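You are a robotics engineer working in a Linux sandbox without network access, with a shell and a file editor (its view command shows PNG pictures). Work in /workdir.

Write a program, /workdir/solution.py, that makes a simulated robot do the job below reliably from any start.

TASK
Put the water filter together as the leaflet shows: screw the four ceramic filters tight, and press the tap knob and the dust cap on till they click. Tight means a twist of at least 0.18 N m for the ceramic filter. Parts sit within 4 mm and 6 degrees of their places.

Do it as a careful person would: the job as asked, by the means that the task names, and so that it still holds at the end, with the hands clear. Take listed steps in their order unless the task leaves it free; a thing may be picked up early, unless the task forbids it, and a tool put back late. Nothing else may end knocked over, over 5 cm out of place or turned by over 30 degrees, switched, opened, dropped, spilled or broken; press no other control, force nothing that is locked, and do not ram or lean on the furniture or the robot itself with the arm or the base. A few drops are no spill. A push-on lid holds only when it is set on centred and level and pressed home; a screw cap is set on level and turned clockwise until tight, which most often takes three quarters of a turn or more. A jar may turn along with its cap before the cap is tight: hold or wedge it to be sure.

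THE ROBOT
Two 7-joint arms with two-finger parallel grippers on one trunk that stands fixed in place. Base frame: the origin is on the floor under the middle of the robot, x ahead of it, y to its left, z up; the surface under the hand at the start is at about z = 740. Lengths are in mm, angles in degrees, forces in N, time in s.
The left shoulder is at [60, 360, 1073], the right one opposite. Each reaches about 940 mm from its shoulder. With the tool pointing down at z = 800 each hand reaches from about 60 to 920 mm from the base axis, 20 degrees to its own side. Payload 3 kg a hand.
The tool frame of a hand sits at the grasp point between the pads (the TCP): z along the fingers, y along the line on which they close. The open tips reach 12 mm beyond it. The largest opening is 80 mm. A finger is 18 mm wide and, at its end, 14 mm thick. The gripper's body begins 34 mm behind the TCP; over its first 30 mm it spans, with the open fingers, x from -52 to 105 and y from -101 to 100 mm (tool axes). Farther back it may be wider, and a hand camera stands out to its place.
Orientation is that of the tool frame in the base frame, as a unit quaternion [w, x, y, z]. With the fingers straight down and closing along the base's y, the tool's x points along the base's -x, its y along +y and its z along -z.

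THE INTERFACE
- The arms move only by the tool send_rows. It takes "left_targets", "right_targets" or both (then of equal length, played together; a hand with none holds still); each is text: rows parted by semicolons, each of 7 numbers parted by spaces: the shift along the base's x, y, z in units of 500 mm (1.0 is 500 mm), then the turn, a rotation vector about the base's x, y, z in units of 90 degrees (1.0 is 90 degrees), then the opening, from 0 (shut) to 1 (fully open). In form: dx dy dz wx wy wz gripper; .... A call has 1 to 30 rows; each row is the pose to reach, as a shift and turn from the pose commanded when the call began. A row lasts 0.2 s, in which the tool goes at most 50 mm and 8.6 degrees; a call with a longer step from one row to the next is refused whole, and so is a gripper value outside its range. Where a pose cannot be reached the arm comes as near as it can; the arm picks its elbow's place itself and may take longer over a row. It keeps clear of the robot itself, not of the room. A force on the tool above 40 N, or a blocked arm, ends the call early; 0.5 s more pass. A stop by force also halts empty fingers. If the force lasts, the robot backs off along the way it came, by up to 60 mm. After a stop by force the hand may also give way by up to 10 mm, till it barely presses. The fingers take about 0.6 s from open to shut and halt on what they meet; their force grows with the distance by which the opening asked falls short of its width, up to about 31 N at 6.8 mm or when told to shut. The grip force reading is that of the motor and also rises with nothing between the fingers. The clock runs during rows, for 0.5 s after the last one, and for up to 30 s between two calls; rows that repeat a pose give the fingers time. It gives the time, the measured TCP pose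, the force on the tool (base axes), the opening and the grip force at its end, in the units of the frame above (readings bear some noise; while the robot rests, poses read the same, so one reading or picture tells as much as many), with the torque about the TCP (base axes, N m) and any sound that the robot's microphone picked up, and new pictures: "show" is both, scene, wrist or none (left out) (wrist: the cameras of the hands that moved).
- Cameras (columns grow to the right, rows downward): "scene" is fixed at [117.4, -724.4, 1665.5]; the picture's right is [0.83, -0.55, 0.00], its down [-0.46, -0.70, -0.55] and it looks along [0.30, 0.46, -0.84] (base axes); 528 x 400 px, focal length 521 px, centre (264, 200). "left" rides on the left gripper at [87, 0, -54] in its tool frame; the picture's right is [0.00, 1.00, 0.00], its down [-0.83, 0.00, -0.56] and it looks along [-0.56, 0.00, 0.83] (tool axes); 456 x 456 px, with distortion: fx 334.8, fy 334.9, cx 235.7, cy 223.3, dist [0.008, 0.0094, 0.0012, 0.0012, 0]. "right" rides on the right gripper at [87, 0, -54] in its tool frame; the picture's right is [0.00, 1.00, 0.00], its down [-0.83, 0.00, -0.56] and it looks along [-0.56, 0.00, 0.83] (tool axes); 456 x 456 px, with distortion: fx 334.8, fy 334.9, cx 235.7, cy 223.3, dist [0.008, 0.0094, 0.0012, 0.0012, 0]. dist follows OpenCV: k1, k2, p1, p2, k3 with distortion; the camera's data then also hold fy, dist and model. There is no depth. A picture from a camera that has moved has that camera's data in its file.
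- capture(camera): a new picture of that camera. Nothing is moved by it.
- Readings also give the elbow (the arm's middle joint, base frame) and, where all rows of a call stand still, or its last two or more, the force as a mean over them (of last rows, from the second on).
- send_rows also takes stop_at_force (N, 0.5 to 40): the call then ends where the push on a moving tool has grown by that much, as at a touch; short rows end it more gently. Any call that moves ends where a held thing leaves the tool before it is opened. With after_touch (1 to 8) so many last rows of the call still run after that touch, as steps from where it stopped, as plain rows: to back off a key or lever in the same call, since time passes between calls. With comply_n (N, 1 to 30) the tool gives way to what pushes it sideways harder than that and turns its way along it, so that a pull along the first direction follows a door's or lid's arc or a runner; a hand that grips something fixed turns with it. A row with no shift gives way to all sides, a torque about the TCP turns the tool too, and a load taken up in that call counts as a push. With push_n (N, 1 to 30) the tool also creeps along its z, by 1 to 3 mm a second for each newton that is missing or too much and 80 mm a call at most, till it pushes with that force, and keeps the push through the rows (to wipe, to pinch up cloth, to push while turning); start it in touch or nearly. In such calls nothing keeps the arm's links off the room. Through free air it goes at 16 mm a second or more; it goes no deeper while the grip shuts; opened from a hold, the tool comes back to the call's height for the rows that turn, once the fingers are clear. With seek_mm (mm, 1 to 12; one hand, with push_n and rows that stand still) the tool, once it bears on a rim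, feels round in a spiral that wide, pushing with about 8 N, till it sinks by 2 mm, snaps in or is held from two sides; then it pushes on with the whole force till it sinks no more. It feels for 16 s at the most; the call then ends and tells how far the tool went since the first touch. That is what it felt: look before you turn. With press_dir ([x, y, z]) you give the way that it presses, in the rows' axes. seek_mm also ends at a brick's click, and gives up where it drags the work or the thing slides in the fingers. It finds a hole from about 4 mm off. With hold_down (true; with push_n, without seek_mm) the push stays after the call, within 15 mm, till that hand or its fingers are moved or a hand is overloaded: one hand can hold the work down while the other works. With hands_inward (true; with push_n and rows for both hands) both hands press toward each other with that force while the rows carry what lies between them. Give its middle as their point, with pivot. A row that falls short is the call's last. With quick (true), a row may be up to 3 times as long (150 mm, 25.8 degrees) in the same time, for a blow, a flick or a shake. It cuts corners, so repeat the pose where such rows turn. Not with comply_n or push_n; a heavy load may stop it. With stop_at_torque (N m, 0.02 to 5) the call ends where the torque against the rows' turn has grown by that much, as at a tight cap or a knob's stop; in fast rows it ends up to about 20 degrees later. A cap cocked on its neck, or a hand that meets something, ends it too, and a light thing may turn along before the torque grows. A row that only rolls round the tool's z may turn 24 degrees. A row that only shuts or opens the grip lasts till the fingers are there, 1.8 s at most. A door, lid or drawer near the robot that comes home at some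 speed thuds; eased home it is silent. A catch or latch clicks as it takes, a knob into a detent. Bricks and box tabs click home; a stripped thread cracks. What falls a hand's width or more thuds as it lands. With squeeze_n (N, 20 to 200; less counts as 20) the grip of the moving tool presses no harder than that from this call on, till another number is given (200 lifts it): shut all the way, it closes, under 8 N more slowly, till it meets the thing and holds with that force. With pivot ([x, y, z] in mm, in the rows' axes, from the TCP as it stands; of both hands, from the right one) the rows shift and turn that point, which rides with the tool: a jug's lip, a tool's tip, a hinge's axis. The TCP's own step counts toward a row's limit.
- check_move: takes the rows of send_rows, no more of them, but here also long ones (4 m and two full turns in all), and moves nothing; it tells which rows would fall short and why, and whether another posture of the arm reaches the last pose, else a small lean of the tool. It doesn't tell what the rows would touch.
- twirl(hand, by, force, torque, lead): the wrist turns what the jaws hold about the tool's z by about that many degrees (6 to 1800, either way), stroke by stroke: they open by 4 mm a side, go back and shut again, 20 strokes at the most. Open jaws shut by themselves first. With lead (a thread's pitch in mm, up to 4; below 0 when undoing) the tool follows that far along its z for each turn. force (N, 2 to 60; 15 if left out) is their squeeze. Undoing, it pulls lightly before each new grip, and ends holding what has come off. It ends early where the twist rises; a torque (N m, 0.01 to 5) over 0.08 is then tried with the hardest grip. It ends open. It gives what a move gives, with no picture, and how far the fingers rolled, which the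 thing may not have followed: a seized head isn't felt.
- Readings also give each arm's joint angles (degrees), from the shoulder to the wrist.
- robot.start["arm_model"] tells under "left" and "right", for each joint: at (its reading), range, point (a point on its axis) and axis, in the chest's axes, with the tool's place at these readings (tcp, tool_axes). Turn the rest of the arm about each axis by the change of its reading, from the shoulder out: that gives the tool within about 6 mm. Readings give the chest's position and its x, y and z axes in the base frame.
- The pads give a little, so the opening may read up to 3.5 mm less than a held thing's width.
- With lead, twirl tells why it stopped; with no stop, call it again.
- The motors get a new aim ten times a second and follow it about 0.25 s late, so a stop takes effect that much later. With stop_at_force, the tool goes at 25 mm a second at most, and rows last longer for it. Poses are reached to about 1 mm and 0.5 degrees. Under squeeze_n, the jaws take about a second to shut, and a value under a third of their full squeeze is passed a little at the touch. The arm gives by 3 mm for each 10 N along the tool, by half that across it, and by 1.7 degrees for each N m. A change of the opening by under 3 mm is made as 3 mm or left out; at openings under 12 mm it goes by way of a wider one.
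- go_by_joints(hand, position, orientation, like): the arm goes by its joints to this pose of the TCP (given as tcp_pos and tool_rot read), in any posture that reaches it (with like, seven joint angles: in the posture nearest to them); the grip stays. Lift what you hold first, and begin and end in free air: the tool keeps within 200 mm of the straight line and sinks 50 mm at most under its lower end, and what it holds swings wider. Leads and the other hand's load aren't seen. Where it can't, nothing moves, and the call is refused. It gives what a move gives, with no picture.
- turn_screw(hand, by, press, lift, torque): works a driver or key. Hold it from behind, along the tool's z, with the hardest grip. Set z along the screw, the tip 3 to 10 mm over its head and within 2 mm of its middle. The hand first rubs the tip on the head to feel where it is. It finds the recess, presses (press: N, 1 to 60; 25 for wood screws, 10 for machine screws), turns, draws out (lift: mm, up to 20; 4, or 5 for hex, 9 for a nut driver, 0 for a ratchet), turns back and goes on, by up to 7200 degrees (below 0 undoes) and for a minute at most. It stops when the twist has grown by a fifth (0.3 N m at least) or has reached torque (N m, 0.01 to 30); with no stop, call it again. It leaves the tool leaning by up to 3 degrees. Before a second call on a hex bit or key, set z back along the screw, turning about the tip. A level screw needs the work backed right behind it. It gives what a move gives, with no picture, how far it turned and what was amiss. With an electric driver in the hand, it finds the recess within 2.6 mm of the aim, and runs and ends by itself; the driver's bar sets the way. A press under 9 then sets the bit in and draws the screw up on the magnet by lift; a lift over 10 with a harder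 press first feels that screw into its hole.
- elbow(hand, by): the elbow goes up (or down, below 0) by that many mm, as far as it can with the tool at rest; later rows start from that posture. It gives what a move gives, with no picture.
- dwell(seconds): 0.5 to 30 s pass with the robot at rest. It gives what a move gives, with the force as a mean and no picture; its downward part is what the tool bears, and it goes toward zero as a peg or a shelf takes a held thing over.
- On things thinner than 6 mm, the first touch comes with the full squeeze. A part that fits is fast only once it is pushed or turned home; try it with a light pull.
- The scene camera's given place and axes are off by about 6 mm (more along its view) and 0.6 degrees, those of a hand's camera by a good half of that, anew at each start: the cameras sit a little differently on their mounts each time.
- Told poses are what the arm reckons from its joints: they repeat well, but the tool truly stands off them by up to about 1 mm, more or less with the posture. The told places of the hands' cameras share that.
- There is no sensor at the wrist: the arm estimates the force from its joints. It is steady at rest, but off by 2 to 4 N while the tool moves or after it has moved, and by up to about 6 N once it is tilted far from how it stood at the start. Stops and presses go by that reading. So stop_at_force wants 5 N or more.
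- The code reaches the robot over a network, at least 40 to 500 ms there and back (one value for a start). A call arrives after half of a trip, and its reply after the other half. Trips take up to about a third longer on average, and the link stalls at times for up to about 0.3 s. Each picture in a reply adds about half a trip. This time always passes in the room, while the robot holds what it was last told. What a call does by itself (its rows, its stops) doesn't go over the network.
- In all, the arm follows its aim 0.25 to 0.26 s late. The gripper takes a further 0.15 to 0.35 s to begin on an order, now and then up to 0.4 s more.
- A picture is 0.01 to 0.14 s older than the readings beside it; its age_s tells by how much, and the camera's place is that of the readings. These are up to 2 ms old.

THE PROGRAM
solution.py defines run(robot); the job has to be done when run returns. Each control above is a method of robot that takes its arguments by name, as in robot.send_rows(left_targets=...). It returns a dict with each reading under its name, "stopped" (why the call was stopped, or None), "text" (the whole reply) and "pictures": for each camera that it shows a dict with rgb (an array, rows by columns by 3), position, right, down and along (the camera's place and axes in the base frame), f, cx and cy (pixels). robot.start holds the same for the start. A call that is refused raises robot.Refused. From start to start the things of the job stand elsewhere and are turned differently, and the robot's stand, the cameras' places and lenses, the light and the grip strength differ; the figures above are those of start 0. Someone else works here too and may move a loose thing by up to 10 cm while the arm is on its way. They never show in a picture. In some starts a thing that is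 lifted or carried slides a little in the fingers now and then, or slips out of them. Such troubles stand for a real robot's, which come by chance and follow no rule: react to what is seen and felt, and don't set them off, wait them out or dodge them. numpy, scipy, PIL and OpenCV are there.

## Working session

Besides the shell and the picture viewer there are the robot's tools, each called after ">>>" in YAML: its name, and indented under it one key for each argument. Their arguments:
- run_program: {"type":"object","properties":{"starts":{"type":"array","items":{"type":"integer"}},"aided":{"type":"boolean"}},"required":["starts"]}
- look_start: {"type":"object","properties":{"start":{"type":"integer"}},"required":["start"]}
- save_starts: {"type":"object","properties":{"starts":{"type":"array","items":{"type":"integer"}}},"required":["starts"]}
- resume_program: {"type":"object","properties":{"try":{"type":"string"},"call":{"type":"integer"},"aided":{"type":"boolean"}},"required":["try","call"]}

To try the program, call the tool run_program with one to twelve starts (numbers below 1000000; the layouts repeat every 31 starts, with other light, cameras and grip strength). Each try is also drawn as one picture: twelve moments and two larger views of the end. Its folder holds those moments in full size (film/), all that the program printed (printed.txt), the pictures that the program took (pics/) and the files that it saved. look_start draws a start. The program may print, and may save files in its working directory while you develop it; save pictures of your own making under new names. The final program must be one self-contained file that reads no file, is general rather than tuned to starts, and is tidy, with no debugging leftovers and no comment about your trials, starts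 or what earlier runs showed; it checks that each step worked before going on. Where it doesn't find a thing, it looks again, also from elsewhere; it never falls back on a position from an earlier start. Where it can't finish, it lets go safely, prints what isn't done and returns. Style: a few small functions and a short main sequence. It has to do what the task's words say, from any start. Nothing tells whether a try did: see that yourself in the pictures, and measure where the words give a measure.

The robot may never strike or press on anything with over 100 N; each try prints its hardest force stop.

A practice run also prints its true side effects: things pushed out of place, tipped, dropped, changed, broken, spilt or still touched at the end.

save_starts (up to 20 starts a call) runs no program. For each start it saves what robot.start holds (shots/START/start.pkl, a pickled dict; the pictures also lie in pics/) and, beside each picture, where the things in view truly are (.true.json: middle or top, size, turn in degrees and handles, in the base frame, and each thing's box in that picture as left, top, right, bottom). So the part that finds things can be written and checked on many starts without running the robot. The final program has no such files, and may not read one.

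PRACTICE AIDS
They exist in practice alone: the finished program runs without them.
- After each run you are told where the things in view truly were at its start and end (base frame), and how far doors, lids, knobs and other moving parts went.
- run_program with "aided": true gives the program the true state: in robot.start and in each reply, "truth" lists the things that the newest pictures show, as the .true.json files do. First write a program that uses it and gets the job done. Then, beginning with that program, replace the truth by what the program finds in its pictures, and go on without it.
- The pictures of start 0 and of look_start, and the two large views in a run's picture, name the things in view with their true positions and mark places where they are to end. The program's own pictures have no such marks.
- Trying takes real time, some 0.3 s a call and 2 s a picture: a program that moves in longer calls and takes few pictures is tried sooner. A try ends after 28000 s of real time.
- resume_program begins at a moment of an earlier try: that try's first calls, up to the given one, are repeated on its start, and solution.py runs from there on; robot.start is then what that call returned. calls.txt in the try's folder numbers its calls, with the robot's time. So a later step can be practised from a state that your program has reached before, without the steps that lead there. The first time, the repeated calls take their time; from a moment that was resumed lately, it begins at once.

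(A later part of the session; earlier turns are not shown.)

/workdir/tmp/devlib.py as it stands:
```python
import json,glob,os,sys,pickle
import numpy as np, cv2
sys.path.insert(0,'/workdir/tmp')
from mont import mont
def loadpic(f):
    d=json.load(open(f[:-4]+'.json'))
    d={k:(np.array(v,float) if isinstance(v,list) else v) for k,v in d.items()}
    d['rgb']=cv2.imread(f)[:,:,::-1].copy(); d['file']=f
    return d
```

```bash
cd /workdir && cat src/f_hand.py src/h_moves.py
```

```text
TRUNK = Block(pose([0, 0, 900]), [105, 180, 420])


def crowding(room, least, easy):
    """A cost that is nothing for more room than easy and endless for less than least."""
    return np.where(room < least, np.inf, 6 * (np.maximum(easy - room, 0) / (easy - least)) ** 2)


class Arm:
    """One arm with its hand and camera. While it holds a part, grasp is that part's pose in the tool frame."""

    def __init__(self, robot, side, scene):
        self.robot, self.side, self.scene, self.sign = robot, side, scene, 1 if side == "left" else -1
        self.linkage, self.camera, self.asked = Linkage(robot.start, side), Camera(robot.start["pictures"][side]), 80
        self.other = self.held = self.grasp = None
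        self.mishaps, self.chance = 0, np.random.default_rng(0)
        self.note(robot.start)

    def note(self, reply):
        side = self.side
        self.tool = pose(reply[side + "_tcp_pos"], Rotation.from_quat(np.roll(reply[side + "_tool_rot"], -1)).as_matrix())
        self.q, self.opening = np.array(reply[side + "_joint angles"]), reply[side + "_opening"]
        if self.held:
            self.held.T = self.tool @ self.grasp
        return reply

    def call(self, control, **arguments):
        try:
            return self.note(getattr(self.robot, control)(**arguments))
        except self.robot.Refused as refusal:
            raise Trouble(f"the {self.side} arm refused: {refusal}") from None

    def rows(self, changes, **options):
        text = ";".join(" ".join(f"{value:.5f}" for value in (*change / np.repeat([500, 90], 3), self.asked / 80)) for change in changes)
        return self.call("send_rows", **{self.side + "_targets": text}, **options)

    def slide(self, goal, step=25, **options):
        """Moves the tool straight to the goal, by at most step in each row."""
        change = difference(self.tool, goal)
        count = min(int(max(np.linalg.norm(change[:3]) / step, np.linalg.norm(change[3:]) / 6)) + 1, 30)
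        return self.rows(np.outer(np.arange(1, count + 1) / count, change), **options)

    def grip(self, opening, **options):
        self.asked = opening
        return self.rows(np.zeros((3, 6)), **options)

    def view(self):
        return View(self.robot.capture(camera=self.side)["pictures"][self.side], self.camera, self.tool, self.opening)

    def load(self):
        """Spheres in the tool frame that cover the hand and what it holds."""
        skin = carry(self.grasp, some(150, self.held.shape.skin)[0]) if self.held else np.zeros((0, 3))
        return np.r_[hand_spheres(self.opening), np.insert(skin, 3, 2, axis=1)]

    def body_gaps(self, q):
        """For each posture, how far the forearm keeps from the room."""
        return gaps(self.linkage.spheres(q), self.scene.things() + self.scene.ground + [TRUNK]).min(1)

    def rate(self, goals, starts, costs):
        """Adds to the costs of tool poses that of the best posture in which the arm slides there from the
        starts. Gives these costs and the postures at the starts."""
        totals, chosen = np.full(len(goals), np.inf), np.zeros((len(goals), 7))
        hopeful = np.argsort(costs)[:min(np.isfinite(costs).sum(), 160)]
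        if not len(hopeful):
            return totals, chosen
        postures, strain = self.linkage.postures(goals[hopeful])
        index, variant = np.nonzero(np.isfinite(strain))
        if not len(index):
            return totals, chosen
        q, strain, index = postures[index, variant], strain[index, variant], hopeful[index]
        q_start, reached = self.linkage.solve(starts[index], q)
        total = (costs[index] + np.maximum(strain, self.linkage.strain(q_start)) + np.where(reached, 0, np.inf)
                 + crowding(self.body_gaps(q), 5, 40) + np.abs(q - self.q).sum(1) / 400 + self.mishaps * (1 + 2 * self.chance.random(len(q))))
        for i in np.argsort(-total):
            totals[index[i]], chosen[index[i]] = total[i], q_start[i]
        return totals, chosen

    def route_cost(self, route):
        """Grows with the length of a way through these postures, the more where it runs low or near things."""
        q = np.concatenate([np.linspace(a, b, int(np.abs(b - a).max() / 2) + 2) for a, b in zip(route, route[1:])])
        tools = self.linkage.forward(q)[0]
        balls = placed(tools, self.load())
        room = np.minimum(gaps(balls, self.scene.things() + self.scene.ground + [TRUNK]).min(1), self.body_gaps(q))
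        other = np.r_[self.other.linkage.spheres(self.other.q[None])[0], [(*carry(self.other.tool, [0, 0, -60]), 115)]]
        own = np.concatenate([self.linkage.spheres(q), placed(tools, np.array([[0, 0, -60, 115]]))], axis=1)[:, :, None]
        room = np.minimum(room, (np.linalg.norm(own[..., :3] - other[:, :3], axis=3) - own[..., 3] - other[:, 3]).min((1, 2)))
        if room.min() < min(8, room[0] - 1, room[-1] - 1):
            return np.inf
        steps = np.diff(balls[:, :, :3], axis=0)
        low = np.maximum(MAT + 130 - balls[1:, :, 2].min(1), 0) / 20
        return (np.linalg.norm(steps, axis=2).max(1) * (1 + (np.maximum(50 - room[1:], 0) / 12) ** 2)
                + np.linalg.norm(steps[:, :, :2], axis=2).max(1) * low).sum() + 60 * len(route)

    def travel(self, goal, q):
        """Takes the tool to the goal, in about that posture, over whatever is in the way."""
        ends = np.repeat([self.q, (self.q + q) / 2, q], 4, axis=0)
        raised = self.linkage.forward(ends)[0]
        raised[:, 2, 3] += np.tile([40, 110, 200, 320], 3)
        starts, middles, finishes = self.linkage.solve(raised, ends)[0].reshape(3, 4, 7)
        routes = [[self.q, *a, *b, q] for a in ([], *starts[:, None]) for b in ([], *finishes[:, None])]
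        routes += [[self.q, a, middle, b, q] for a, b in zip(starts[1:], finishes[1:]) for middle in middles[1:]]
        costs = [self.route_cost(route) for route in routes]
        if not np.isfinite(min(costs)):
            raise Trouble(f"the {self.side} arm finds no free way")
        route = routes[np.argmin(costs)]
        stops = np.concatenate([np.linspace(a, b, int(np.abs(b - a).max() / 60) + 2)[1:] for a, b in zip(route, route[1:])])
        for tool, posture in zip([*self.linkage.forward(stops)[0][:-1], goal], stops):
            reply = self.call("go_by_joints", hand=self.side, position=tool[:3, 3].tolist(), like=posture.tolist(),
                              orientation=np.roll(Rotation.from_matrix(tool[:3, :3]).as_quat(), 1).tolist())
            if reply["stopped"]:
                raise Trouble(f"the {self.side} arm was stopped: {reply['stopped']}")

    def go_near(self, goals, costs):
        """Travels to the cheapest of the tool poses that is in free air."""
        room = gaps(placed(goals, self.load()), self.scene.things() + self.scene.ground + [TRUNK]).min(1)
        costs, postures = self.rate(goals, goals, costs + crowding(room, 15, 50))
        if not np.isfinite(costs.min()):
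            raise Trouble(f"the {self.side} arm cannot get there")
        self.travel(goals[costs.argmin()], postures[costs.argmin()])

    def look_at(self, point, distance, azimuth=0, elevation=70):
        """A view of the point from about that distance, looking along about that direction."""
        changes = np.array(list(itertools.product((0, 40, 100), (0, -15, 15, -35, 35, -60, 60), (0, -10, 10, -20, -30))))
        goals = []
        for far, aside, down in changes + (distance, azimuth, elevation):
            looking, hand = turn(Z, aside) @ turn(Y, down) @ X, turn(Z, aside) @ turn(Y, down - 56) @ DOWN
            goals.append(pose(point - far * looking - hand @ [87, 0, -54], hand))
        self.go_near(np.array(goals), np.abs(changes) @ [0.04, 0.08, 0.15])
        return self.view()

    def park(self):
        """Goes out of the other arm's way, unless it is there."""
        goal = pose([330, 480 * self.sign, 1200], turn(Z, 20 * self.sign) @ DOWN)
        if np.linalg.norm(self.tool[:3, 3] - goal[:3, 3]) > 20:
            self.go_near(goal[None], np.zeros(1))

# ---------------------------------------------------------------- planning a pick and a put

# The height on a part's axis at which the fingers take it, and its width there.
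FROM_TOP = {"black": (73, 18), "beige": (73, 18), "plate": (31, 13.8), "washer": (13.5, 29.8), "filter": (73, 25.6),
            "clear": (86, 3.1), "lid": (24.8, 54), "cup": (27, 54), "plug": (36.5, 33), "cap": (14.5, 54)}
FROM_SIDE = {"knob": (28, 25.6), "filter": (38, 37.4), "black": (38, 39.8), "beige": (38, 39.8), "plug": (22, 33)}
Plan = collections.namedtuple("Plan", "cost arm part way grip width opening look q")


def backed(T, distance):
    return T @ pose([0, 0, -distance])


def spun(T, step):
    """T turned about its own z in steps of so many degrees."""
    return np.array([T @ pose(rotation=turn(Z, yaw)) for yaw in range(0, 360, step)])


def grips(part):
    """Ways to hold the part, each as (the tool's pose in the part's frame, the width between the fingers, a cost)."""
    if part.kind in FROM_TOP and part.axis[2] > 0.6:
        height, width = FROM_TOP[part.kind]
        sides, slants = (-73.3, 73.3) if part.kind == "clear" else (0,), (0, -12, 12, -24, 24) if part.axis[2] < 0.95 else (0,)
        return [(backed(pose([0, y, height - 9], turn(Y, slant) @ DOWN), 9 + back), width, back + abs(slant) / 8)
                for y in sides for slant in slants for back in (0, 2)]
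    if part.kind in FROM_SIDE and part.axis[2] > -0.6:
        height, width = FROM_SIDE[part.kind]
        return [(backed(pose([0, 0, height], turn(Y, slant) @ DOWN), back), width, back / 4)
                for slant in (-72, -64, -56, -48, -40, -32, 32, 40, 48, 56, 64, 72) for back in (0, 4, 7)]
    return []


def hand_costs(scene, goals, opening, part=None, way=(0, 15, 40, 70)):
    """How crowded the open hand is at these tool poses and on its way there along its fingers."""
    balls = np.concatenate([placed(backed(goals, distance), hand_spheres(opening)) for distance in way], axis=1)
    finger = np.tile(np.arange(balls.shape[1] // len(way)) < 2 * len(FINGER), len(way))
    sure = gaps(balls, scene.ground + scene.stack + [part] * bool(part))
    unsure = gaps(balls, [thing for thing in scene.loose + scene.fixtures if thing is not part] + [TRUNK])
    return (crowding(sure[:, finger].min(1), -1, 2.5) / 2 + crowding(unsure[:, finger].min(1), 0.5, 10)
            + crowding(np.minimum(sure, unsure)[:, ~finger].min(1), 3, 20))


def pick_plans(arm, part):
    """For each way to hold the part, the best plan for this arm to take it; the cheapest first."""
    plans, best = [], {}
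    turns = spun(pose(rotation=turn(Z, heading(part.T[2, :2]))), 15 if part.axis[2] > 0.6 else 180)
    for way, (grip, width, cost) in enumerate(grips(part)):
        goals, openings = part.T @ turns @ grip, np.minimum(width + np.array([22, 14, 8]), 80)
        costs = np.array([hand_costs(arm.scene, goals, opening, part) + extra for opening, extra in zip(openings, (0, 0.5, 2.5))])
        costs += cost + 5 * goals[:, 2, 1] ** 2
        plans += [Plan(total + extra, arm, part, way, tool, width, opening, look, None) for look, extra in ((90, 0), (45, 3))
                  for total, tool, opening in zip(costs.min(0), turns @ grip, openings[costs.argmin(0)]) if np.isfinite(total)]
    if plans:
        costs, postures = arm.rate(np.array([part.T @ plan.grip for plan in plans]), np.array([backed(part.T @ plan.grip, plan.look) for plan in plans]),
                                   np.array([plan.cost for plan in plans]))
        for i in np.argsort(costs)[:np.isfinite(costs).sum()]:
            best.setdefault(plans[i].way, plans[i]._replace(cost=costs[i], q=postures[i]))
    return list(best.values())


def put_plan(arm, grip, width, targets, costs, hover):
    """For a part held like this, the cost of the best of the targets, that target, and the posture for hovering over it."""
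    goals = targets @ grip
    costs = costs + np.maximum(hand_costs(arm.scene, goals, width + 9), hand_costs(arm.scene, pose(hover / 2 * Z) @ goals, width, way=(0,)))
    costs, postures = arm.rate(goals, pose(hover * Z) @ goals, costs)
    return costs.min(), targets[costs.argmin()], postures[costs.argmin()]


def free_spots(arm, part):
    """Poses in which the part could be set down on the mat with room around it, their costs, and the height to hover at."""
    scene, places, spots = arm.scene, np.insert(grid(20).reshape(-1, 2), 2, MAT, axis=1), []
    room = gaps(np.insert(places + 5 * Z, 3, part.shape.radius, axis=1), scene.things(part))
    inside = (scene.mat.half[:2] - np.abs(carry(inverse(scene.mat.T), places)[:, :2])).min(1) > part.shape.radius + 25
    costs = np.where(inside, crowding(room, 15, 90) + np.linalg.norm(places[:, :2] - (520, 230 * arm.sign), axis=1) / 150, np.inf)
    while len(spots) < 5 and np.isfinite(costs.min()):
        spots.append((places[costs.argmin()], costs.min()))
        costs[np.linalg.norm(places - spots[-1][0], axis=1) < 70] = np.inf
    if not spots:
        raise Trouble("there is no free spot on the mat")
    return np.concatenate([spun(pose(place), 30) for place, _ in spots]), np.repeat([cost for _, cost in spots], 12), 50


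def choose(arms, parts, targets):
    """The best plan to pick one of the parts so that it can be put at one of targets(arm, part), with its cost."""
    best = np.inf, None
    for part, arm in sorted(itertools.product(parts, arms), key=lambda pair: 200 * pair[1].mishaps - pair[1].sign * pair[0].middle[1]):
        usable = 0
        for plan in pick_plans(arm, part):
            if usable < 4 and plan.cost < best[0]:
                cost = plan.cost + put_plan(arm, plan.grip, plan.width, *targets(arm, part))[0]
                usable, best = usable + np.isfinite(cost), min(best, (cost, plan), key=lambda option: option[0])
        if best[0] < 7:
            break
    return best


# ---------------------------------------------------------------- picking and putting

def check_grasp(arm, view):
    """Measures how the held part sits between the fingers."""
    part = arm.held
    score = refine(part, [view], arm.scene.things(), arm.tool, part.T, [1.5, 0.5, 0.5, 0.3, 0.3, 0.3], [4, 0.7, 5, 2, 12, 1])
    log("grasp", part.kind, score, difference(arm.grasp, inverse(arm.tool) @ part.T).round(1), "opening", arm.opening)
    if score < 0.25:
        raise Trouble(f"the {part.kind} is not in the hand as it should be")
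    arm.grasp = inverse(arm.tool) @ part.T


def pick(plan):
    """Takes the part, looking at it again on the way, and lifts it."""
    arm, part, views = plan.arm, plan.part, []
    arm.other.park()
    arm.grip(plan.opening)
    arm.travel(backed(part.T @ plan.grip, plan.look), plan.q)
    for distance, step in ((30, 25), (0, 4)):
        views.append(arm.view())
        before = part.T
        score = arm.scene.settle(part, views)
        log("look", part.kind, score, grade(part, views[-1:], arm.scene.things(part)), difference(before, part.T).round(1))
        if grade(part, views[-1:], arm.scene.things(part)) < 0.35:
            raise Trouble(f"the {part.kind} is not where it was")
        if arm.slide(backed(part.T @ plan.grip, distance), step, stop_at_force=10)["stopped"]:
            raise Trouble(f"the hand touched something on its way to the {part.kind}")
    arm.grip(plan.width - 3 if part.kind in ("washer", "plug") else 0)
    log("gripped", arm.opening, plan.width)
    arm.scene.loose.remove(part)
    arm.held, arm.grasp = part, inverse(plan.grip)
    arm.slide(moved(arm.tool, 45 * Z), 10)
    check_grasp(arm, arm.view())


def release(arm):
    """Lets the part go and draws the fingers back from it."""
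    part, arm.held = arm.held, None
    arm.grip(arm.opening + 10)
    arm.slide(backed(arm.tool, 45), 10)
    return part
```

```bash
cd /workdir && cat tmp/dev_head.py tmp/exp1.py
```

```text
import pickle,time,os,hashlib
LOG=open('log.txt','w');T00=time.process_time()
def log(*a):
    print('%4d'%(time.process_time()-T00),*[round(float(x),2) if isinstance(x,(float,np.floating)) else x for x in a],file=LOG,flush=True)
np.set_printoptions(suppress=True,linewidth=170)
SHOTS=[];TRUTH=[];CALLS=[0]
def hook(robot):
    def view(self):
        c=robot.capture(camera=self.side);p=c['pictures'][self.side];CALLS[0]+=1
        if 'truth' in c: TRUTH[:]=c['truth']
        pickle.dump(dict(side=self.side,pic=p,tool=self.tool,opening=self.opening,gains=self.camera.gains,mount=self.camera.mount,truth=c.get('truth'),
             held=self.held and (self.held.kind,self.held.T),parts=[(t.kind,t.T) for t in (self.scene.stack+self.scene.loose if self.scene else [])]),open('v%03d.pkl'%len(SHOTS),'wb'))
        SHOTS.append(0);log('  view',len(SHOTS)-1,'call',CALLS[0])
        return View(p,self.camera,self.tool,self.opening)
    Arm.view=view
    old=Arm.call
    def call(self,control,**a):
        r=old(self,control,**a);CALLS[0]+=1
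        snd=[l for l in r['text'].split('\n') if l.startswith('heard')]
        if r['stopped'] or snd or control not in('send_rows','go_by_joints'): log('  call',CALLS[0],control,{k:v for k,v in a.items() if 'targets' not in k and k not in('position','like','orientation')},'|',(r['stopped'] or '')[:75],snd,r[self.side+'_contact_force'],self.tool[:3,3].round(1))
        self.last=r
        return r
    Arm.call=call
def setup(robot):
    hook(robot)
    scene=Scene();arms = Arm(robot,'right',scene), Arm(robot,'left',scene)
    arms[0].other, arms[1].other = arms[1], arms[0]
    key='/workdir/tmp/cache_'+hashlib.md5(np.round(robot.start['pictures']['right']['position']+robot.start['pictures']['left']['position'],1).tobytes()).hexdigest()[:8]+'.pkl'
    if os.path.exists(key):
        mat,leaf,parts,mounts=pickle.load(open(key,'rb'));scene.mat=Block(*mat);scene.fixtures=[Block(*b) for b in leaf]
        P=[Part(*p) for p in parts];scene.stack,scene.loose=P[:1],P[1:]
        for a,m in zip(arms,mounts): a.scene=scene;a.camera.mount=m
    else:
        survey(arms)
        pickle.dump(((scene.mat.T,scene.mat.half),[(b.T,b.half) for b in scene.fixtures],[(p.kind,p.T) for p in scene.stack+scene.loose],[a.camera.mount for a in arms]),open(key,'wb'))
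    log([(p.kind,*p.middle.round().astype(int).tolist()) for p in scene.stack+scene.loose])
    log('leaflet',[carry(b.T,box_corners((-b.half[0],b.half[0]),(-140,),(100,))).round().tolist() for b in scene.fixtures])
    return arms,scene

SEATS = {"knob": ("tank", (*TAP, 64), 45, 26), "beige": ("tank", (0,32,50), 110, 26), "black": ("tank", (0,-32,50), 110, 26), "plate": ("tank",(0,0,133),45,14),
  "washer":("plate",(30,30,11),55,27),"filter":("plate",(30,30,19),85,20),"clear":("plate",(0,0,11),110,18),"lid":("clear",(0,0,91),45,14),"cup":("lid",(0,0,13),45,20),"plug":("cup",(0,0,4),50,29),"cap":("cup",(0,0,27),45,20)}
def lookat(arm,anchor,views):
    scene=arm.scene;before=anchor.T
    s=refine(anchor,views,scene.things(anchor)+[arm.held]*bool(arm.held),anchor.T,anchor.T,[2,2,.01,.01,.01,1.5],None,0)
    log('anchor',anchor.kind,s,difference(before,anchor.T).round(1))
    if s<0.35: anchor.T=before
def carry_to(arm,anchor,offset,height,entry):
    scene=arm.scene;part=arm.held
    tg=spun(anchor.T@pose(offset),90 if part.kind=='plate' else 15)
    c,t,q=put_plan(arm,inverse(arm.grasp),arm.opening,tg,0,height)
    local=inverse(anchor.T)@t
    goal=lambda h:pose(h*Z)@anchor.T@local@inverse(arm.grasp)
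    arm.travel(goal(height),q);views=[]
    for h in (entry,entry):
        views.append(arm.view());check_grasp(arm,views[-1])
        if part.kind not in('plate','lid'): lookat(arm,anchor,views[-1:])
        arm.slide(goal(h),10,stop_at_force=10)
    return goal
def truth(kind,near):
    T=[t for t in TRUTH if kind in t['name'].replace('ceramic filter','ceramic').replace('filter ','') or (kind=='filter' and 'ceramic' in t['name'])]
    if T: t=min(T,key=lambda t:np.linalg.norm(np.array(t['centre'])-near));return t['centre'],t['tilt'],t['yaw']
def down(arm,goal,force,deeper=1.5):
    r=arm.slide(goal(-deeper),2,stop_at_force=force)
    log('down',difference(goal(0),arm.tool).round(1),r[arm.side+'_contact_force'])
    return r
def verify(arm,part,seat):
    scene=arm.scene;v=[arm.view()];arm.slide(backed(arm.tool,45));v.append(arm.view())
    s=refine(part,v,scene.things(part),pose(part.middle),seat,[1.5,1.5,.3,.1,.1,2],[3,3,6,8,8,3],8)
    log('verify',part.kind,s,(part.T[:3,3]-seat[:3,3]).round(1),round(angle(part.axis,Z),1),part.middle.round(1),truth(part.kind,part.middle))
def show(r): log([l for l in r['text'].split('\n') if not l.startswith(('left','right_','chest','time'))],r['right_torque'],r['right_opening'])
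def step(arms,kind,offset=None,mode=0):
    scene=arms[0].scene;name,off,height,entry=SEATS[kind];offset=offset or off
    anchor=[p for p in scene.stack if p.kind==name][0];parts=lambda:[p for p in scene.loose if p.kind==kind]
    if kind!='knob' and mode<2 and not any(p.axis[2]>.5 for p in parts()):
        c,plan=choose(arms,parts(),free_spots);arm=plan.arm;log('plan',kind,c,plan.cost,arm.side,angle(plan.grip[:3,2],-Z),plan.q.round())
        pick(plan)
        c,t,q=put_plan(arm,inverse(arm.grasp),arm.opening,*free_spots(arm,arm.held));log('stand',c,t[:3,3],q.round())
        goal=lambda h:pose(h*Z)@t@inverse(arm.grasp)
        arm.travel(goal(50),q);check_grasp(arm,arm.view());arm.slide(goal(10),10);down(arm,goal,6)
        part=release(arm);scene.loose.insert(0,part);verify(arm,part,t)
    tg=lambda arm,part:(spun(anchor.T@pose(offset),90 if kind=='plate' else 15),0,height)
    c,plan=choose(arms,[p for p in parts() if p.axis[2]>.5] or parts(),tg);arm=plan.arm;log('plan',kind,c,plan.cost,arm.side,angle(plan.grip[:3,2],-Z),plan.q.round())
    if kind in('plate','lid'):
        c,t,q=put_plan(arm,plan.grip,plan.width,*tg(0,0))
        arm.other.park();arm.grip(80);arm.travel(pose(height*Z)@t@plan.grip,q);v=[arm.view()];arm.slide(backed(arm.tool,50));v.append(arm.view());lookat(arm,anchor,v)
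    pick(plan)
    goal=carry_to(arm,anchor,offset,height,entry)
    r=down(arm,goal,10)
    if kind in('knob','cap'): r=down(arm,goal,30,8)
    seat=goal(0)@arm.grasp
    if kind=='filter':
        if mode:
            part=release(arm);scene.stack.append(part);verify(arm,part,seat);scene.stack.remove(part)
            G=spun(part.T,30)@pose([0,0,73],DOWN);G[:,:2,3]=seat[:2,3];c,q=arm.rate(G,backed(G,45),hand_costs(scene,G,40,part));g=G[c.argmin()]
            scene.stack.append(part);arm.grip(40);arm.travel(backed(g,45),q[c.argmin()]);arm.slide(g,4,stop_at_force=10);scene.stack.remove(part);arm.held=part;arm.grasp=inverse(arm.tool)@part.T
        for i in range(3):
            r=arm.call('twirl',hand=arm.side,by=(360,720,720)[mode],force=15,torque=0.3,lead=(3,2,4)[mode]);show(r);arm.asked=arm.opening;arm.view();log(truth(kind,arm.held.middle))
        arm.held.T=seat
    part=release(arm);scene.stack.append(part);verify(arm,part,seat)
def run(robot):
    arms,scene=setup(robot)
    for k in('knob','beige','black','plate'): step(arms,k)
    for s in STUDS: step(arms,'washer',(*s,11))
    for s,m in zip(sorted(STUDS,key=lambda s:-carry(scene.stack[4].T,[*s,0])@[1,1.2,0]),(0,1,2,2)): step(arms,'filter',(*s,19),m)
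    for k in('clear','lid','cup','plug','cap'): step(arms,k)
```

```bash
cd /workdir && cat src/[a-h]_*.py tmp/dev_head.py tmp/exp1.py > /tmp/x.py && diff -q /tmp/x.py solution.py; ls runs; cat tmp/sv.py; cat tmp/vlib.py
```

```text
003_start6
004_start0
005_start13
005_start17
006_start30
007_start33
007_start35
007_start37
007_start40
007_start46
007_start54
008_start61
009_start31
009_start33
009_start34
009_start35
009_start37
009_start39
009_start40
009_start61
010_start34
from vlib import *
showviews(sys.argv[1],[int(x) for x in sys.argv[2].split(',')],int(sys.argv[3]) if len(sys.argv)>3 else 380,int(sys.argv[4]) if len(sys.argv)>4 else 4,len(sys.argv)<6)
import sys;sys.path.insert(0,'/workdir/tmp')
from devlib import *
for _f in sorted(glob.glob('/workdir/src/[a-z]_*.py')): exec(compile(open(_f).read(),_f,'exec'))
NAMES={'steel filter tank':'tank','black cartridge':'black','beige cartridge':'beige','blue filter plate':'plate','red rubber washer':'washer','white filler cup':'cup','yellow felt plug':'plug','red tap knob':'knob','ceramic filter':'filter','black dust cap':'cap','clear upper tank':'clear','blue filter lid':'lid'}
NOM=pose([87,0,-53],np.array([[0,1,0],[-.827,0,-.562],[-.562,0,.827]]).T)
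def truthpart(t):
    k=NAMES[t['name']];R=turn(Z,t['yaw'])@turn(X,t['tilt'] if t['tilt']>60 else 0);c=np.array(t['centre'])
    if k=='tank': R=turn(Z,t['yaw']-90);c=c-17.5*R@X
    p=Part(k,pose(c-R@Z*SHAPES[k].height/2,R));p.tilt=t['tilt'];return p
def truthparts(T):
    P=[]
    for t in T[::-1]:
        p=truthpart(t)
        if not any(q.kind==p.kind and np.linalg.norm(q.middle-p.middle)<10 for q in P): P.append(p)
    return P
def loadsurvey(f):
    S=pickle.load(open(f,'rb'));cams={h:Camera(dict(rgb=cv2.imread(f[:-10]+f'pics/000_{h}.png')[:,:,::-1])) for h in('left','right')};V=[]
    for i,s in enumerate(S['shots']):
        v=View(s['pic'],cams[s['side']],s['tool'] if 'tool' in s else camera_pose(s['pic'])@inverse(NOM),s.get('opening',80));v.side=s['side'];v.tag=s.get('tag','survey' if i<12 else 'tank');V.append(v)
    return V,truthparts(S['truth']),cams
SURVEYS=sorted(glob.glob('/workdir/runs/*/survey.pkl'))
def draw(v,parts,others=(),crop=None,size=300,col=(255,0,255),zoom=1.4):
    im=np.clip(v.image[:,:,::-1],0,255).astype(np.uint8);pts=[v.project(v.edges(p,[o for o in (*parts,*others) if o is not p],2)[0]) for p in parts]
    lo=np.zeros(2);s=size/456
    if crop is not None:
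        u=v.project(carry(crop.T,crop.shape.skin));sz=(u.max(0)-u.min(0)).max()*zoom;lo=(u.max(0)+u.min(0))/2-sz/2;s=size/sz
    im=cv2.warpAffine(im,np.array([[s,0,-s*lo[0]],[0,s,-s*lo[1]]]),(size,size),flags=cv2.INTER_CUBIC)
    for u in (np.concatenate(pts) if pts else []): cv2.circle(im,tuple(((u-lo)*s*16).astype(int)),9,col,-1,cv2.LINE_AA,4)
    return im[::-1,::-1].copy()
from mont import mont
def loadview(run,i):
    d=pickle.load(open(glob.glob(f'/workdir/runs/{run}*')[0]+'/v%03d.pkl'%i,'rb'));c=Camera(d['pic']);c.gains=d['gains'];c.mount=d['mount']
    v=View(d['pic'],c,d['tool'],d['opening']);v.d=d;v.tool=d['tool'];v.held=d['held'] and Part(*d['held']);v.parts=[Part(*p) for p in d['parts']];return v
def showviews(run,idx,size=380,cols=4,overlay=True,out='/workdir/tmp/a.png'):
    ims=[]
    for i in idx:
        v=loadview(run,i);ps=([v.held] if v.held else [])+[p for p in v.parts if np.linalg.norm(p.middle-v.eye)<320]
        im=draw(v,ps if overlay else [],size=size);cv2.putText(im,str(i),(size//2-15,16),0,.6,(0,255,255),2);ims.append(im)
    cv2.imwrite(out,mont(ims,cols))
```

>>> run_program:
  starts: [34]
  aided: true

```text
start 34: the program crashed; ended at 412 s after 242 calls; force stops 0; side effects: wf seal is still touched; picture: runs/011_start34/film.png
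truly, at the start (base frame, mm): steel filter tank middle [572.0, 20.0, 819.0], turned -90.0 degrees; black cartridge middle [416.0, 42.0, 789.0], turned 162.0 degrees; beige cartridge middle [415.0, -475.0, 780.0], turned -58.0 degrees; blue filter plate middle [645.0, 197.0, 769.0], turned -95.0 degrees; red rubber washer middle [348.0, -398.0, 752.0], turned 80.0 degrees; red rubber washer middle [601.0, -367.0, 753.0], turned 133.0 degrees; red rubber washer middle [532.0, -502.0, 744.0], turned 39.0 degrees; red rubber washer middle [513.0, -421.0, 753.0], turned -136.0 degrees; clear upper tank middle [662.0, 423.0, 798.0], turned -17.0 degrees; blue filter lid middle [419.0, 303.0, 762.0], turned 162.0 degrees; white filler cup middle [360.0, 141.0, 762.0], turned 56.0 degrees; yellow felt plug middle [458.0, 590.0, 757.0], turned 87.0 degrees; red tap knob middle [653.0, -167.0, 762.0], turned 25.0 degrees; ceramic filter middle [452.0, -248.0, 767.0], turned 163.0 degrees; ceramic filter middle [513.0, -265.0, 767.0], turned 89.0 degrees; ceramic filter middle [611.0, -302.0, 767.0], turned 123.0 degrees
truly, at the end (base frame, mm): steel filter tank middle [572.0, 20.0, 819.0], turned -90.0 degrees; blue filter plate middle [590.0, 18.0, 902.0], turned -89.0 degrees; red rubber washer middle [348.0, -397.0, 797.0], turned 80.0 degrees; red rubber washer middle [560.0, -11.0, 897.0], turned 155.0 degrees; red rubber washer middle [619.0, 48.0, 897.0], turned 99.0 degrees; clear upper tank middle [662.0, 423.0, 798.0], turned -17.0 degrees; blue filter lid middle [419.0, 303.0, 762.0], turned 162.0 degrees; white filler cup middle [360.0, 141.0, 762.0], turned 56.0 degrees; red tap knob middle [492.0, 20.0, 831.0], turned -165.0 degrees; ceramic filter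 middle [513.0, -264.0, 767.0], turned 89.0 degrees; ceramic filter middle [612.0, -303.0, 768.0], turned 123.0 degrees; ceramic filter middle [492.0, -344.0, 768.0], turned 145.0 degrees; black dust cap middle [406.0, -83.0, 759.0], turned 56.0 degrees
Traceback (most recent call last):
  File "solution.py", line 1153, in run
    for s in STUDS: step(arms,'washer',(*s,11))
                    ~~~~^^^^^^^^^^^^^^^^^^^^^^^
  File "solution.py", line 1137, in step
    goal=carry_to(arm,anchor,offset,height,entry)
  File "solution.py", line 1103, in carry_to
    arm.travel(goal(height),q);views=[]
    ~~~~~~~~~~^^^^^^^^^^^^^^^^
  File "solution.py", line 830, in travel
    reply = self.call("go_by_joints", hand=self.side, position=tool[:3, 3].tolist(), like=posture.tolist(),
  File "solution.py", line 1068, in call
    r=old(self,control,**a);CALLS[0]+=1
  File "solution.py", line 753, in call
    raise Trouble(f"the {self.side} arm refused: {refusal}") from None
<run_path>.Trouble: the right arm refused: it found no way there; nothing moved
```

```bash
cd /workdir && cat runs/011_start34/log.txt | cut -c1-260
```

```text
   0   view 0 call 4
   1   view 1 call 7
   2   view 2 call 9
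   2   view 3 call 11
   3   view 4 call 13
   3   view 5 call 15
   4   view 6 call 17
   4   view 7 call 21
   5   view 8 call 23
   5   view 9 call 25
   6   view 10 call 27
   6   view 11 call 29
  16   view 12 call 31
  16   view 13 call 34
  17   view 14 call 37
  18   view 15 call 40
  20 calibration right 0.72 [-0.69  2.13 -4.53  0.24  0.   -0.07]
  21   view 16 call 45
  21   view 17 call 48
  22   view 18 call 51
  22   view 19 call 54
  25 calibration left 0.71 [ 0.01  1.41  2.51 -0.65  0.13  0.01]
  68 [('tank', 589, 21, 818), ('plate', 644, 197, 769), ('lid', 418, 303, 762), ('clear', 661, 423, 798), ('filter', 613, -302, 765), ('filter', 514, -265, 765), ('filter', 454, -247, 765), ('filter', 492, -342, 765), ('black', 417, 43, 789), ('beige', 415, -4
  68 leaflet [[[738.0, -71.0, 741.0], [736.0, -481.0, 741.0]]]
  70 plan knob 8.71 2.42 right 72.0 [ 12.  23.   5. 132.  -5.   7.   2.]
  71   view 20 call 60
  71 look knob 0.73 0.79 [ 0.8  0.9 -1.5 -0.  -0.2  2.4]
  71   view 21 call 62
  72 look knob 0.7 0.69 [ 0.1  0.1  0.1  0.2 -0.4  0.2]
  72 gripped 24.9 25.6
  72   view 22 call 66
  72 grasp knob 0.54 [-0.4 -0.  -0.1 -0.  -0.  -0. ] opening 24.9
  73   view 23 call 72
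  74 grasp knob 0.52 [-1.4  0.3 -0.3 -0.  -0.  -0. ] opening 24.9
  74 anchor tank 0.56 [ 0.9 -0.9 -0.   0.   0.  -0.4]
  74   view 24 call 74
  74 grasp knob 0.53 [-0.1 -0.  -0.2  0.  -0.   0. ] opening 24.9
  74 anchor tank 0.49 [-0.3 -0.3 -0.  -0.  -0.  -0.1]
  74 down [ 0.3  0.3  0.3 -0.1 -0.2  0. ] [0.5, 1.1, 6.5]
  74   call 77 send_rows {'stop_at_force': 30} |  ['heard: snap'] [-0.7, -1.8, 23.4] [489.7  20.  841.4]
  74 down [ 0.5  0.5 -1.2  0.1 -0.8  0.1] [-0.7, -1.8, 23.4]
  74   view 25 call 80
  74   view 26 call 82
  75 verify knob 0.72 [ 0.7 -0.1  0. ] 0.0 [492.6  19.8 828.9] ([492.0, 20.0, 831.0], 0, -165.0)
  75 plan beige 3.91 2.89 right 0.0 [  3. -12. -23. 161.  -9.  31.  -9.]
  76   view 27 call 88
  77 look beige 0.64 0.7 [ 0.9 -0.2 -0.2 -0.  -1.3 -0. ]
  77   view 28 call 90
  77 look beige 0.61 0.63 [-0.1  0.  -0.1  0.2  0.  -0. ]
  77 gripped 17.5 18
  77   view 29 call 94
  77 grasp beige 0.69 [-0.   0.2 -0.3 -0.  -0.  -0. ] opening 17.5
  79   view 30 call 98
  79 grasp beige 0.67 [ 0.2 -0.8 -0.1  0.1 -0.1 -0. ] opening 17.5
  79 anchor tank 0.63 [ 0.8  1.   0.  -0.  -0.   0.1]
  79   view 31 call 100
  79 grasp beige 0.52 [-0.3  0.2  0.1 -0.  -0.   0. ] opening 17.5
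  80 anchor tank 0.49 [-0.6 -0.1 -0.  -0.   0.  -0.1]
  80 down [-0.   0.2  1.2  0.3 -0.1 -0.1] [-1.3, 1.8, 5.5]
  80   view 32 call 105
  80   view 33 call 107
  80 verify beige 0.58 [-0.  -0.1  0.1] 0.0 [589.8 -11.7 837.9] ([589.0, -12.0, 839.0], 0, 2.0)
  81 plan black 1.96 1.02 left 0.0 [ 26.   3.  15. 141.  -1.  35. -11.]
  82   view 34 call 112
  82 look black 0.67 0.67 [-1.1 -0.7 -0.1 -0.  -0.  -0. ]
  82   view 35 call 114
  83 look black 0.61 0.62 [ 0.2 -0.4 -0.3 -1.  -0.6  0. ]
  83 gripped 17.3 18
  83   view 36 call 118
  83 grasp black 0.59 [ 0.1 -0.3 -0.3 -0.   0.1 -0. ] opening 17.3
  84   view 37 call 122
  84 grasp black 0.63 [ 0.4  0.8 -0.1 -0.2  0.1  0. ] opening 17.3
  84 anchor tank 0.59 [-0.6  0.2 -0.   0.  -0.   0.5]
  84   view 38 call 124
  85 grasp black 0.62 [ 0.1 -0.6 -0.2  0.1  0.1 -0. ] opening 17.3
  85 anchor tank 0.4 [-0.4 -0.2 -0.   0.   0.  -0.1]
  85 down [ 0.4 -0.4  1.9 -0.2 -0.2 -0.3] [-3.3, -0.2, 5.7]
  85   view 39 call 129
  85   view 40 call 131
  86 verify black 0.57 [ 0.4 -0.1  0.2] 0.0 [589.3  52.3 838.1] ([590.0, 52.0, 839.0], 0, 177.0)
  86 plan plate 0.81 0.55 left 0.0 [ 10.  26.   5. 115.  -4.  39. -30.]
  86   view 41 call 134
  87   view 42 call 136
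  87 anchor tank 0.64 [ 0.2 -0.3 -0.   0.   0.  -0.5]
  87   view 43 call 140
  89 look plate 0.75 0.75 [ 0.6 -0.1 -0.5  0.   0.  -0.1]
  89   view 44 call 142
  91 look plate 0.67 0.63 [-0.   0.2 -0.1 -0.  -0.  -0. ]
  91 gripped 13.7 13.8
  91   view 45 call 146
  92 grasp plate 0.64 [ 0.4 -0.2  0.3 -0.1 -0.1 -0.1] opening 13.7
  92   view 46 call 149
  93 grasp plate 0.61 [ 0.2 -0.2  0.2  0.3 -0.1  0.1] opening 13.7
  93   view 47 call 151
  94 grasp plate 0.61 [-0.2 -0.1 -0.   0.  -0.  -0. ] opening 13.7
  94 down [ 0.6 -0.2 -0.1 -0.1 -0.1 -0.1] [-0.8, 0.2, 0.7]
  94   view 48 call 156
  94   view 49 call 158
  96 verify plate 0.66 [ 0.7 -0.5  0.3] 0.1 [589.9  19.6 901.7] ([591.0, 19.0, 902.0], 0, -91.0)
  97 plan washer 2.92 1.36 right 0.0 [ -5.  15. -11. 139.   6.  27.  -7.]
  98   view 50 call 164
  98 look washer 0.81 0.81 [-0.6  0.3 -0.1 -0.   0.   0. ]
  98   view 51 call 166
  98 look washer 0.82 0.81 [ 0.  -0.2 -0.3  0.   0.  -0. ]
  98 gripped 28.1 29.8
  98   view 52 call 170
  99 grasp washer 0.71 [-3.2  0.4  1.3  0.4 -1.   0. ] opening 28.1
 100   view 53 call 174
 100 grasp washer 0.64 [ 0.4 -0.4  0.1  0.   0.   0. ] opening 28.1
 100 anchor plate 0.51 [ 0.5 -0.4  0.   0.  -0.  -0.6]
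 100   view 54 call 176
 101 grasp washer 0.65 [-0.8 -0.  -0.1  0.   0.   0. ] opening 28.1
 101 anchor plate 0.58 [ 0.7  0.5 -0.  -0.   0.   0.3]
 101 down [-0.2  0.6 -0.7 -0.2 -0.2  0.2] [-1.0, -1.6, 1.5]
 101   view 55 call 181
 101   view 56 call 183
 101 verify washer 0.86 [-1.3 -1.8 -0.1] 0.1 [620.2  47.5 896. ] ([620.0, 48.0, 897.0], 0, 98.0)
 102 plan washer 3.63 3.19 right 0.0 [  1.   9.  -9. 145.   6.  26.   3.]
 102   view 57 call 187
 102 look washer 0.81 0.81 [-1.2  0.3  2.  -1.1  0.   0. ]
 102   view 58 call 189
 102 look washer 0.84 0.82 [ 0.1 -0.  -0.4  0.   0.   0. ]
 102 gripped 28.3 29.8
 103   view 59 call 193
 103 grasp washer 0.71 [-2.5 -0.   1.9  0.2 -1.1  0. ] opening 28.3
 104   view 60 call 197
 104 grasp washer 0.79 [ 0.6 -0.5  0.2  0.1  0.   0. ] opening 28.1
 104 anchor plate 0.56 [-0.7 -1.2  0.  -0.  -0.   0.2]
 104   view 61 call 199
 104 grasp washer 0.76 [-0.1 -0.  -0.1  0.  -0.   0. ] opening 28.1
 105 anchor plate 0.59 [-0.1 -0.1 -0.  -0.  -0.  -0.1]
 105 down [ 0.3  0.1 -0.8  0.1  0.1 -0.6] [-0.8, -0.4, 2.2]
 105   view 62 call 204
 105   view 63 call 206
 105 verify washer 0.87 [ 0.1 -1.2 -0.1] 0.1 [560.8  47.5 896. ] ([560.0, 48.0, 897.0], 0, -29.0)
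 107 plan washer 3.37 3.12 right 0.0 [ -5.  20.   4. 128.  -3.  33. -68.]
 107   view 64 call 210
 107 look washer 0.81 0.81 [-1.1 -0.1  1.7  0.1 -0.6  0. ]
 107   view 65 call 212
 107 look washer 0.82 0.79 [ 0.  -0.  -0.4 -0.   0.  -0. ]
 108 gripped 27.9 29.8
 108   view 66 call 216
 108 grasp washer 0.67 [-2.7 -0.2 -0.6 -0.  -0.1  0. ] opening 27.9
 109   view 67 call 220
 109 grasp washer 0.75 [ 0.8 -0.2  0.  -0.  -0.1  0. ] opening 27.9
 109 anchor plate 0.62 [ 0.1 -0.5 -0.  -0.   0.   0.6]
 109   view 68 call 222
 110 grasp washer 0.71 [-0.1  0.   0.1 -0.  -0.  -0. ] opening 27.9
 110 anchor plate 0.54 [ 0.1  0.1 -0.   0.  -0.  -0.3]
 110 down [ 0.4 -0.4  0.9  0.1  0.1 -0. ] [-0.4, -0.7, 1.8]
 110   view 69 call 227
 110   view 70 call 229
 110 verify washer 0.85 [-0.   0.3 -0.1] 0.1 [560.2 -11.5 896.1] ([560.0, -11.0, 897.0], 0, 155.0)
 112 plan washer 12.49 12.0 right 12.0 [ 33.  -5. -31. 163. 148.  -6.  34.]
 113   view 71 call 235
 113 look washer 0.78 0.84 [ 1.5 -0.3  1.8 -0.3 -9.  -0. ]
 113   view 72 call 237
 113 look washer 0.81 0.84 [ 0.1 -0.1  0.6  0.2 -0.2  0. ]
 113 gripped 27.9 29.8
 113   view 73 call 241
 113 grasp washer 0.72 [-0.7  0.4  1.3  0.3 -0.7 -0.1] opening 27.9
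```

View /workdir/runs/011_start34/film.png

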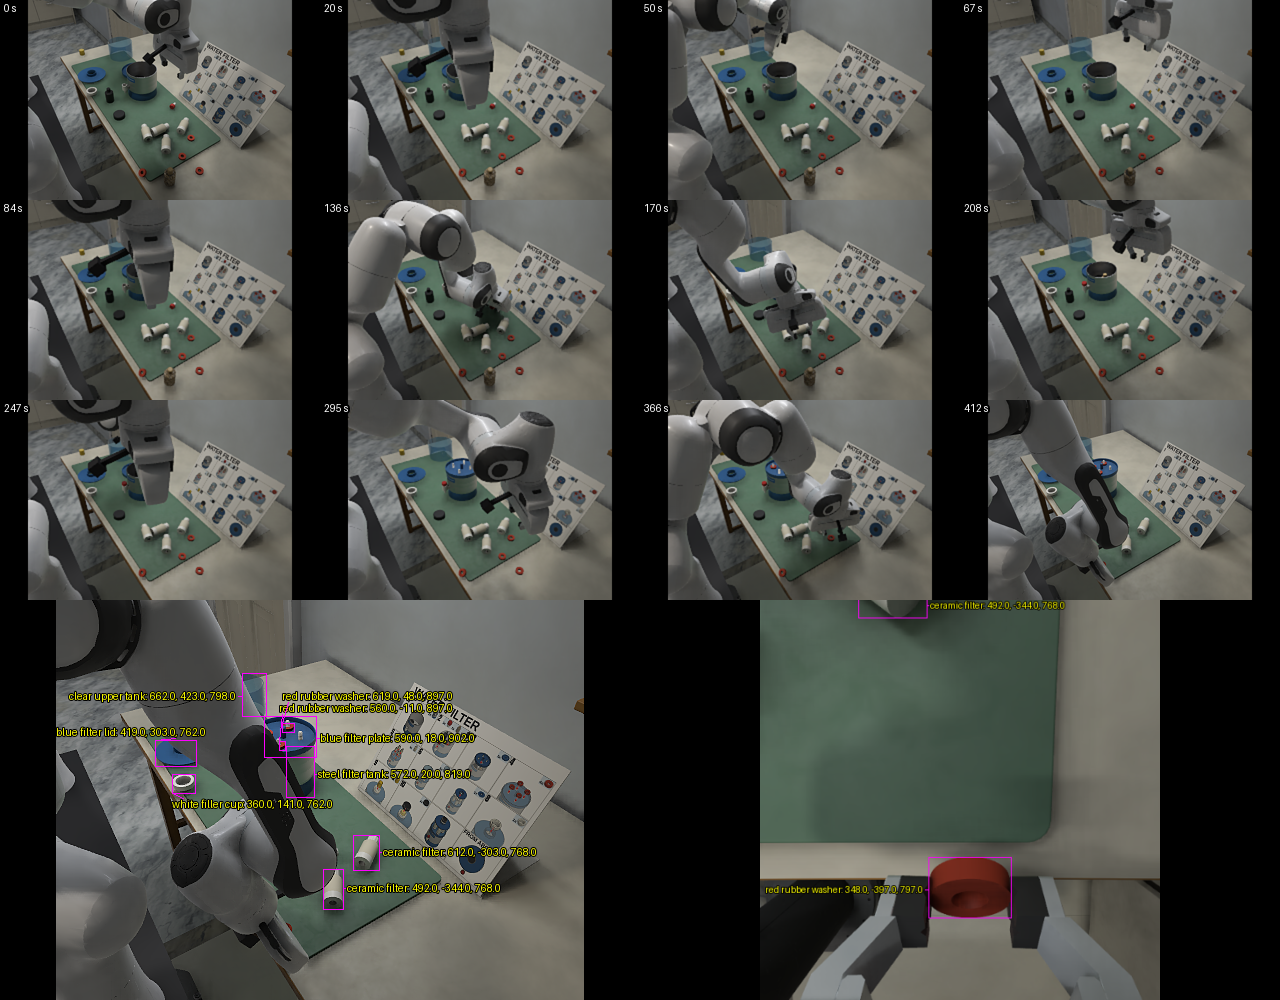

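```bash
cd /workdir && tail -14 runs/011_start34/calls.txt | cut -c1-330; cat tmp/mock.py; cat tmp/mocktest.py
```

```text
228 389.4 s send_rows
229 389.5 s capture
230 392.9 s send_rows
231 395.6 s go_by_joints
232 397.6 s go_by_joints
233 399.5 s go_by_joints
234 400.6 s go_by_joints
235 400.7 s capture
236 403.8 s send_rows
237 403.9 s capture
238 406.3 s send_rows
239 407.9 s send_rows
240 409.5 s send_rows
241 409.5 s capture
import sys,pickle,glob,json,copy
import numpy as np
from scipy.spatial.transform import Rotation
class Mock:
    class Refused(Exception): pass
    def __init__(s,G,layout):
        s.G=G;s.start=pickle.load(open(f'/workdir/shots/{layout}/start.pkl','rb'));s.o={k:v for k,v in s.start.items()};s.n=0
        s.L={h:G['Linkage'](s.start,h) for h in('left','right')};s.width={'left':0,'right':0}
    def T(s,h): return s.G['pose'](s.o[h+'_tcp_pos'],Rotation.from_quat(s.o[h+'_tool_rot'],scalar_first=True).as_matrix())
    def set(s,h,T,q):
        q,ok=s.L[h].solve(T[None],np.array([q],float))
        if not ok[0]: print('   mock: unreachable',h,T[:3,3].round(),q.round())
        s.o[h+'_tcp_pos']=T[:3,3].tolist();s.o[h+'_tool_rot']=Rotation.from_matrix(T[:3,:3]).as_quat(scalar_first=True).tolist();s.o[h+'_joint angles']=q[0].tolist()
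    def go_by_joints(s,hand,position,orientation,like):
        s.n+=1;s.set(hand,s.G['pose'](position,Rotation.from_quat(orientation,scalar_first=True).as_matrix()),like);return dict(s.o)
    def send_rows(s,**k):
        s.n+=1
        for h in('left','right'):
            if h+'_targets' in k:
                R=np.array([[float(x) for x in r.split()] for r in k[h+'_targets'].split(';')]);r=R[-1]
                D=np.diff(np.r_[np.zeros((1,7)),R],axis=0)
                if len(R)>30 or np.linalg.norm(D[:,:3],axis=1).max()*500>50 or np.linalg.norm(D[:,3:6],axis=1).max()*90>8.6: raise s.Refused('rows')
                s.set(h,s.G['moved'](s.T(h),r[:3]*500,r[3:6]*90),s.o[h+'_joint angles']);s.o[h+'_opening']=max(r[6]*80,s.width[h])
        return dict(s.o)
    def capture(s,camera):
        p=dict(s.start['pictures'][camera]);return dict(pictures={camera:p})
import runpy,sys,os,glob,json,pickle,time,traceback
sys.path.insert(0,'/workdir/tmp')
from mock import *
os.makedirs('/tmp/mk',exist_ok=True);os.chdir('/tmp/mk')
import vlib
G={};exec(compile(open('/workdir/solution.py').read(),'solution.py','exec'),G)
def scene_of(run):
    mat,leaf,parts,_=pickle.load(open(f'/workdir/runs/{run}/survey_fit.pkl','rb'))
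    sc=G['Scene']();sc.mat=G['Block'](mat['T'],mat['half']);sc.fixtures=[G['Block'](b['T'],b['half']) for b in leaf]
    P=[G['Part'](*p) for p in parts];sc.stack,sc.loose=P[:1],P[1:];return sc
def setup(robot):
    arms=G['Arm'](robot,'right',None),G['Arm'](robot,'left',None);arms[0].other,arms[1].other=arms[1],arms[0]
    sc=scene_of(sys.argv[1])
    for a in arms:a.scene=sc
    return arms,sc
G['setup']=setup;G['Arm'].view=lambda s:None;G['refine']=lambda *a,**k:.8;G['grade']=lambda *a,**k:.8
m=Mock(G,int(sys.argv[1][9:])%31)
Mock.twirl=lambda s,**k:dict(s.o)
oldpick=G['pick']
def pick(plan): m.width[plan.arm.side]=plan.width;oldpick(plan)
G['pick']=pick
oldrel=G['release']
def rel(arm): m.width[arm.side]=0;return oldrel(arm)
G['release']=rel
G['run'](m);print(m.n,'calls')
```

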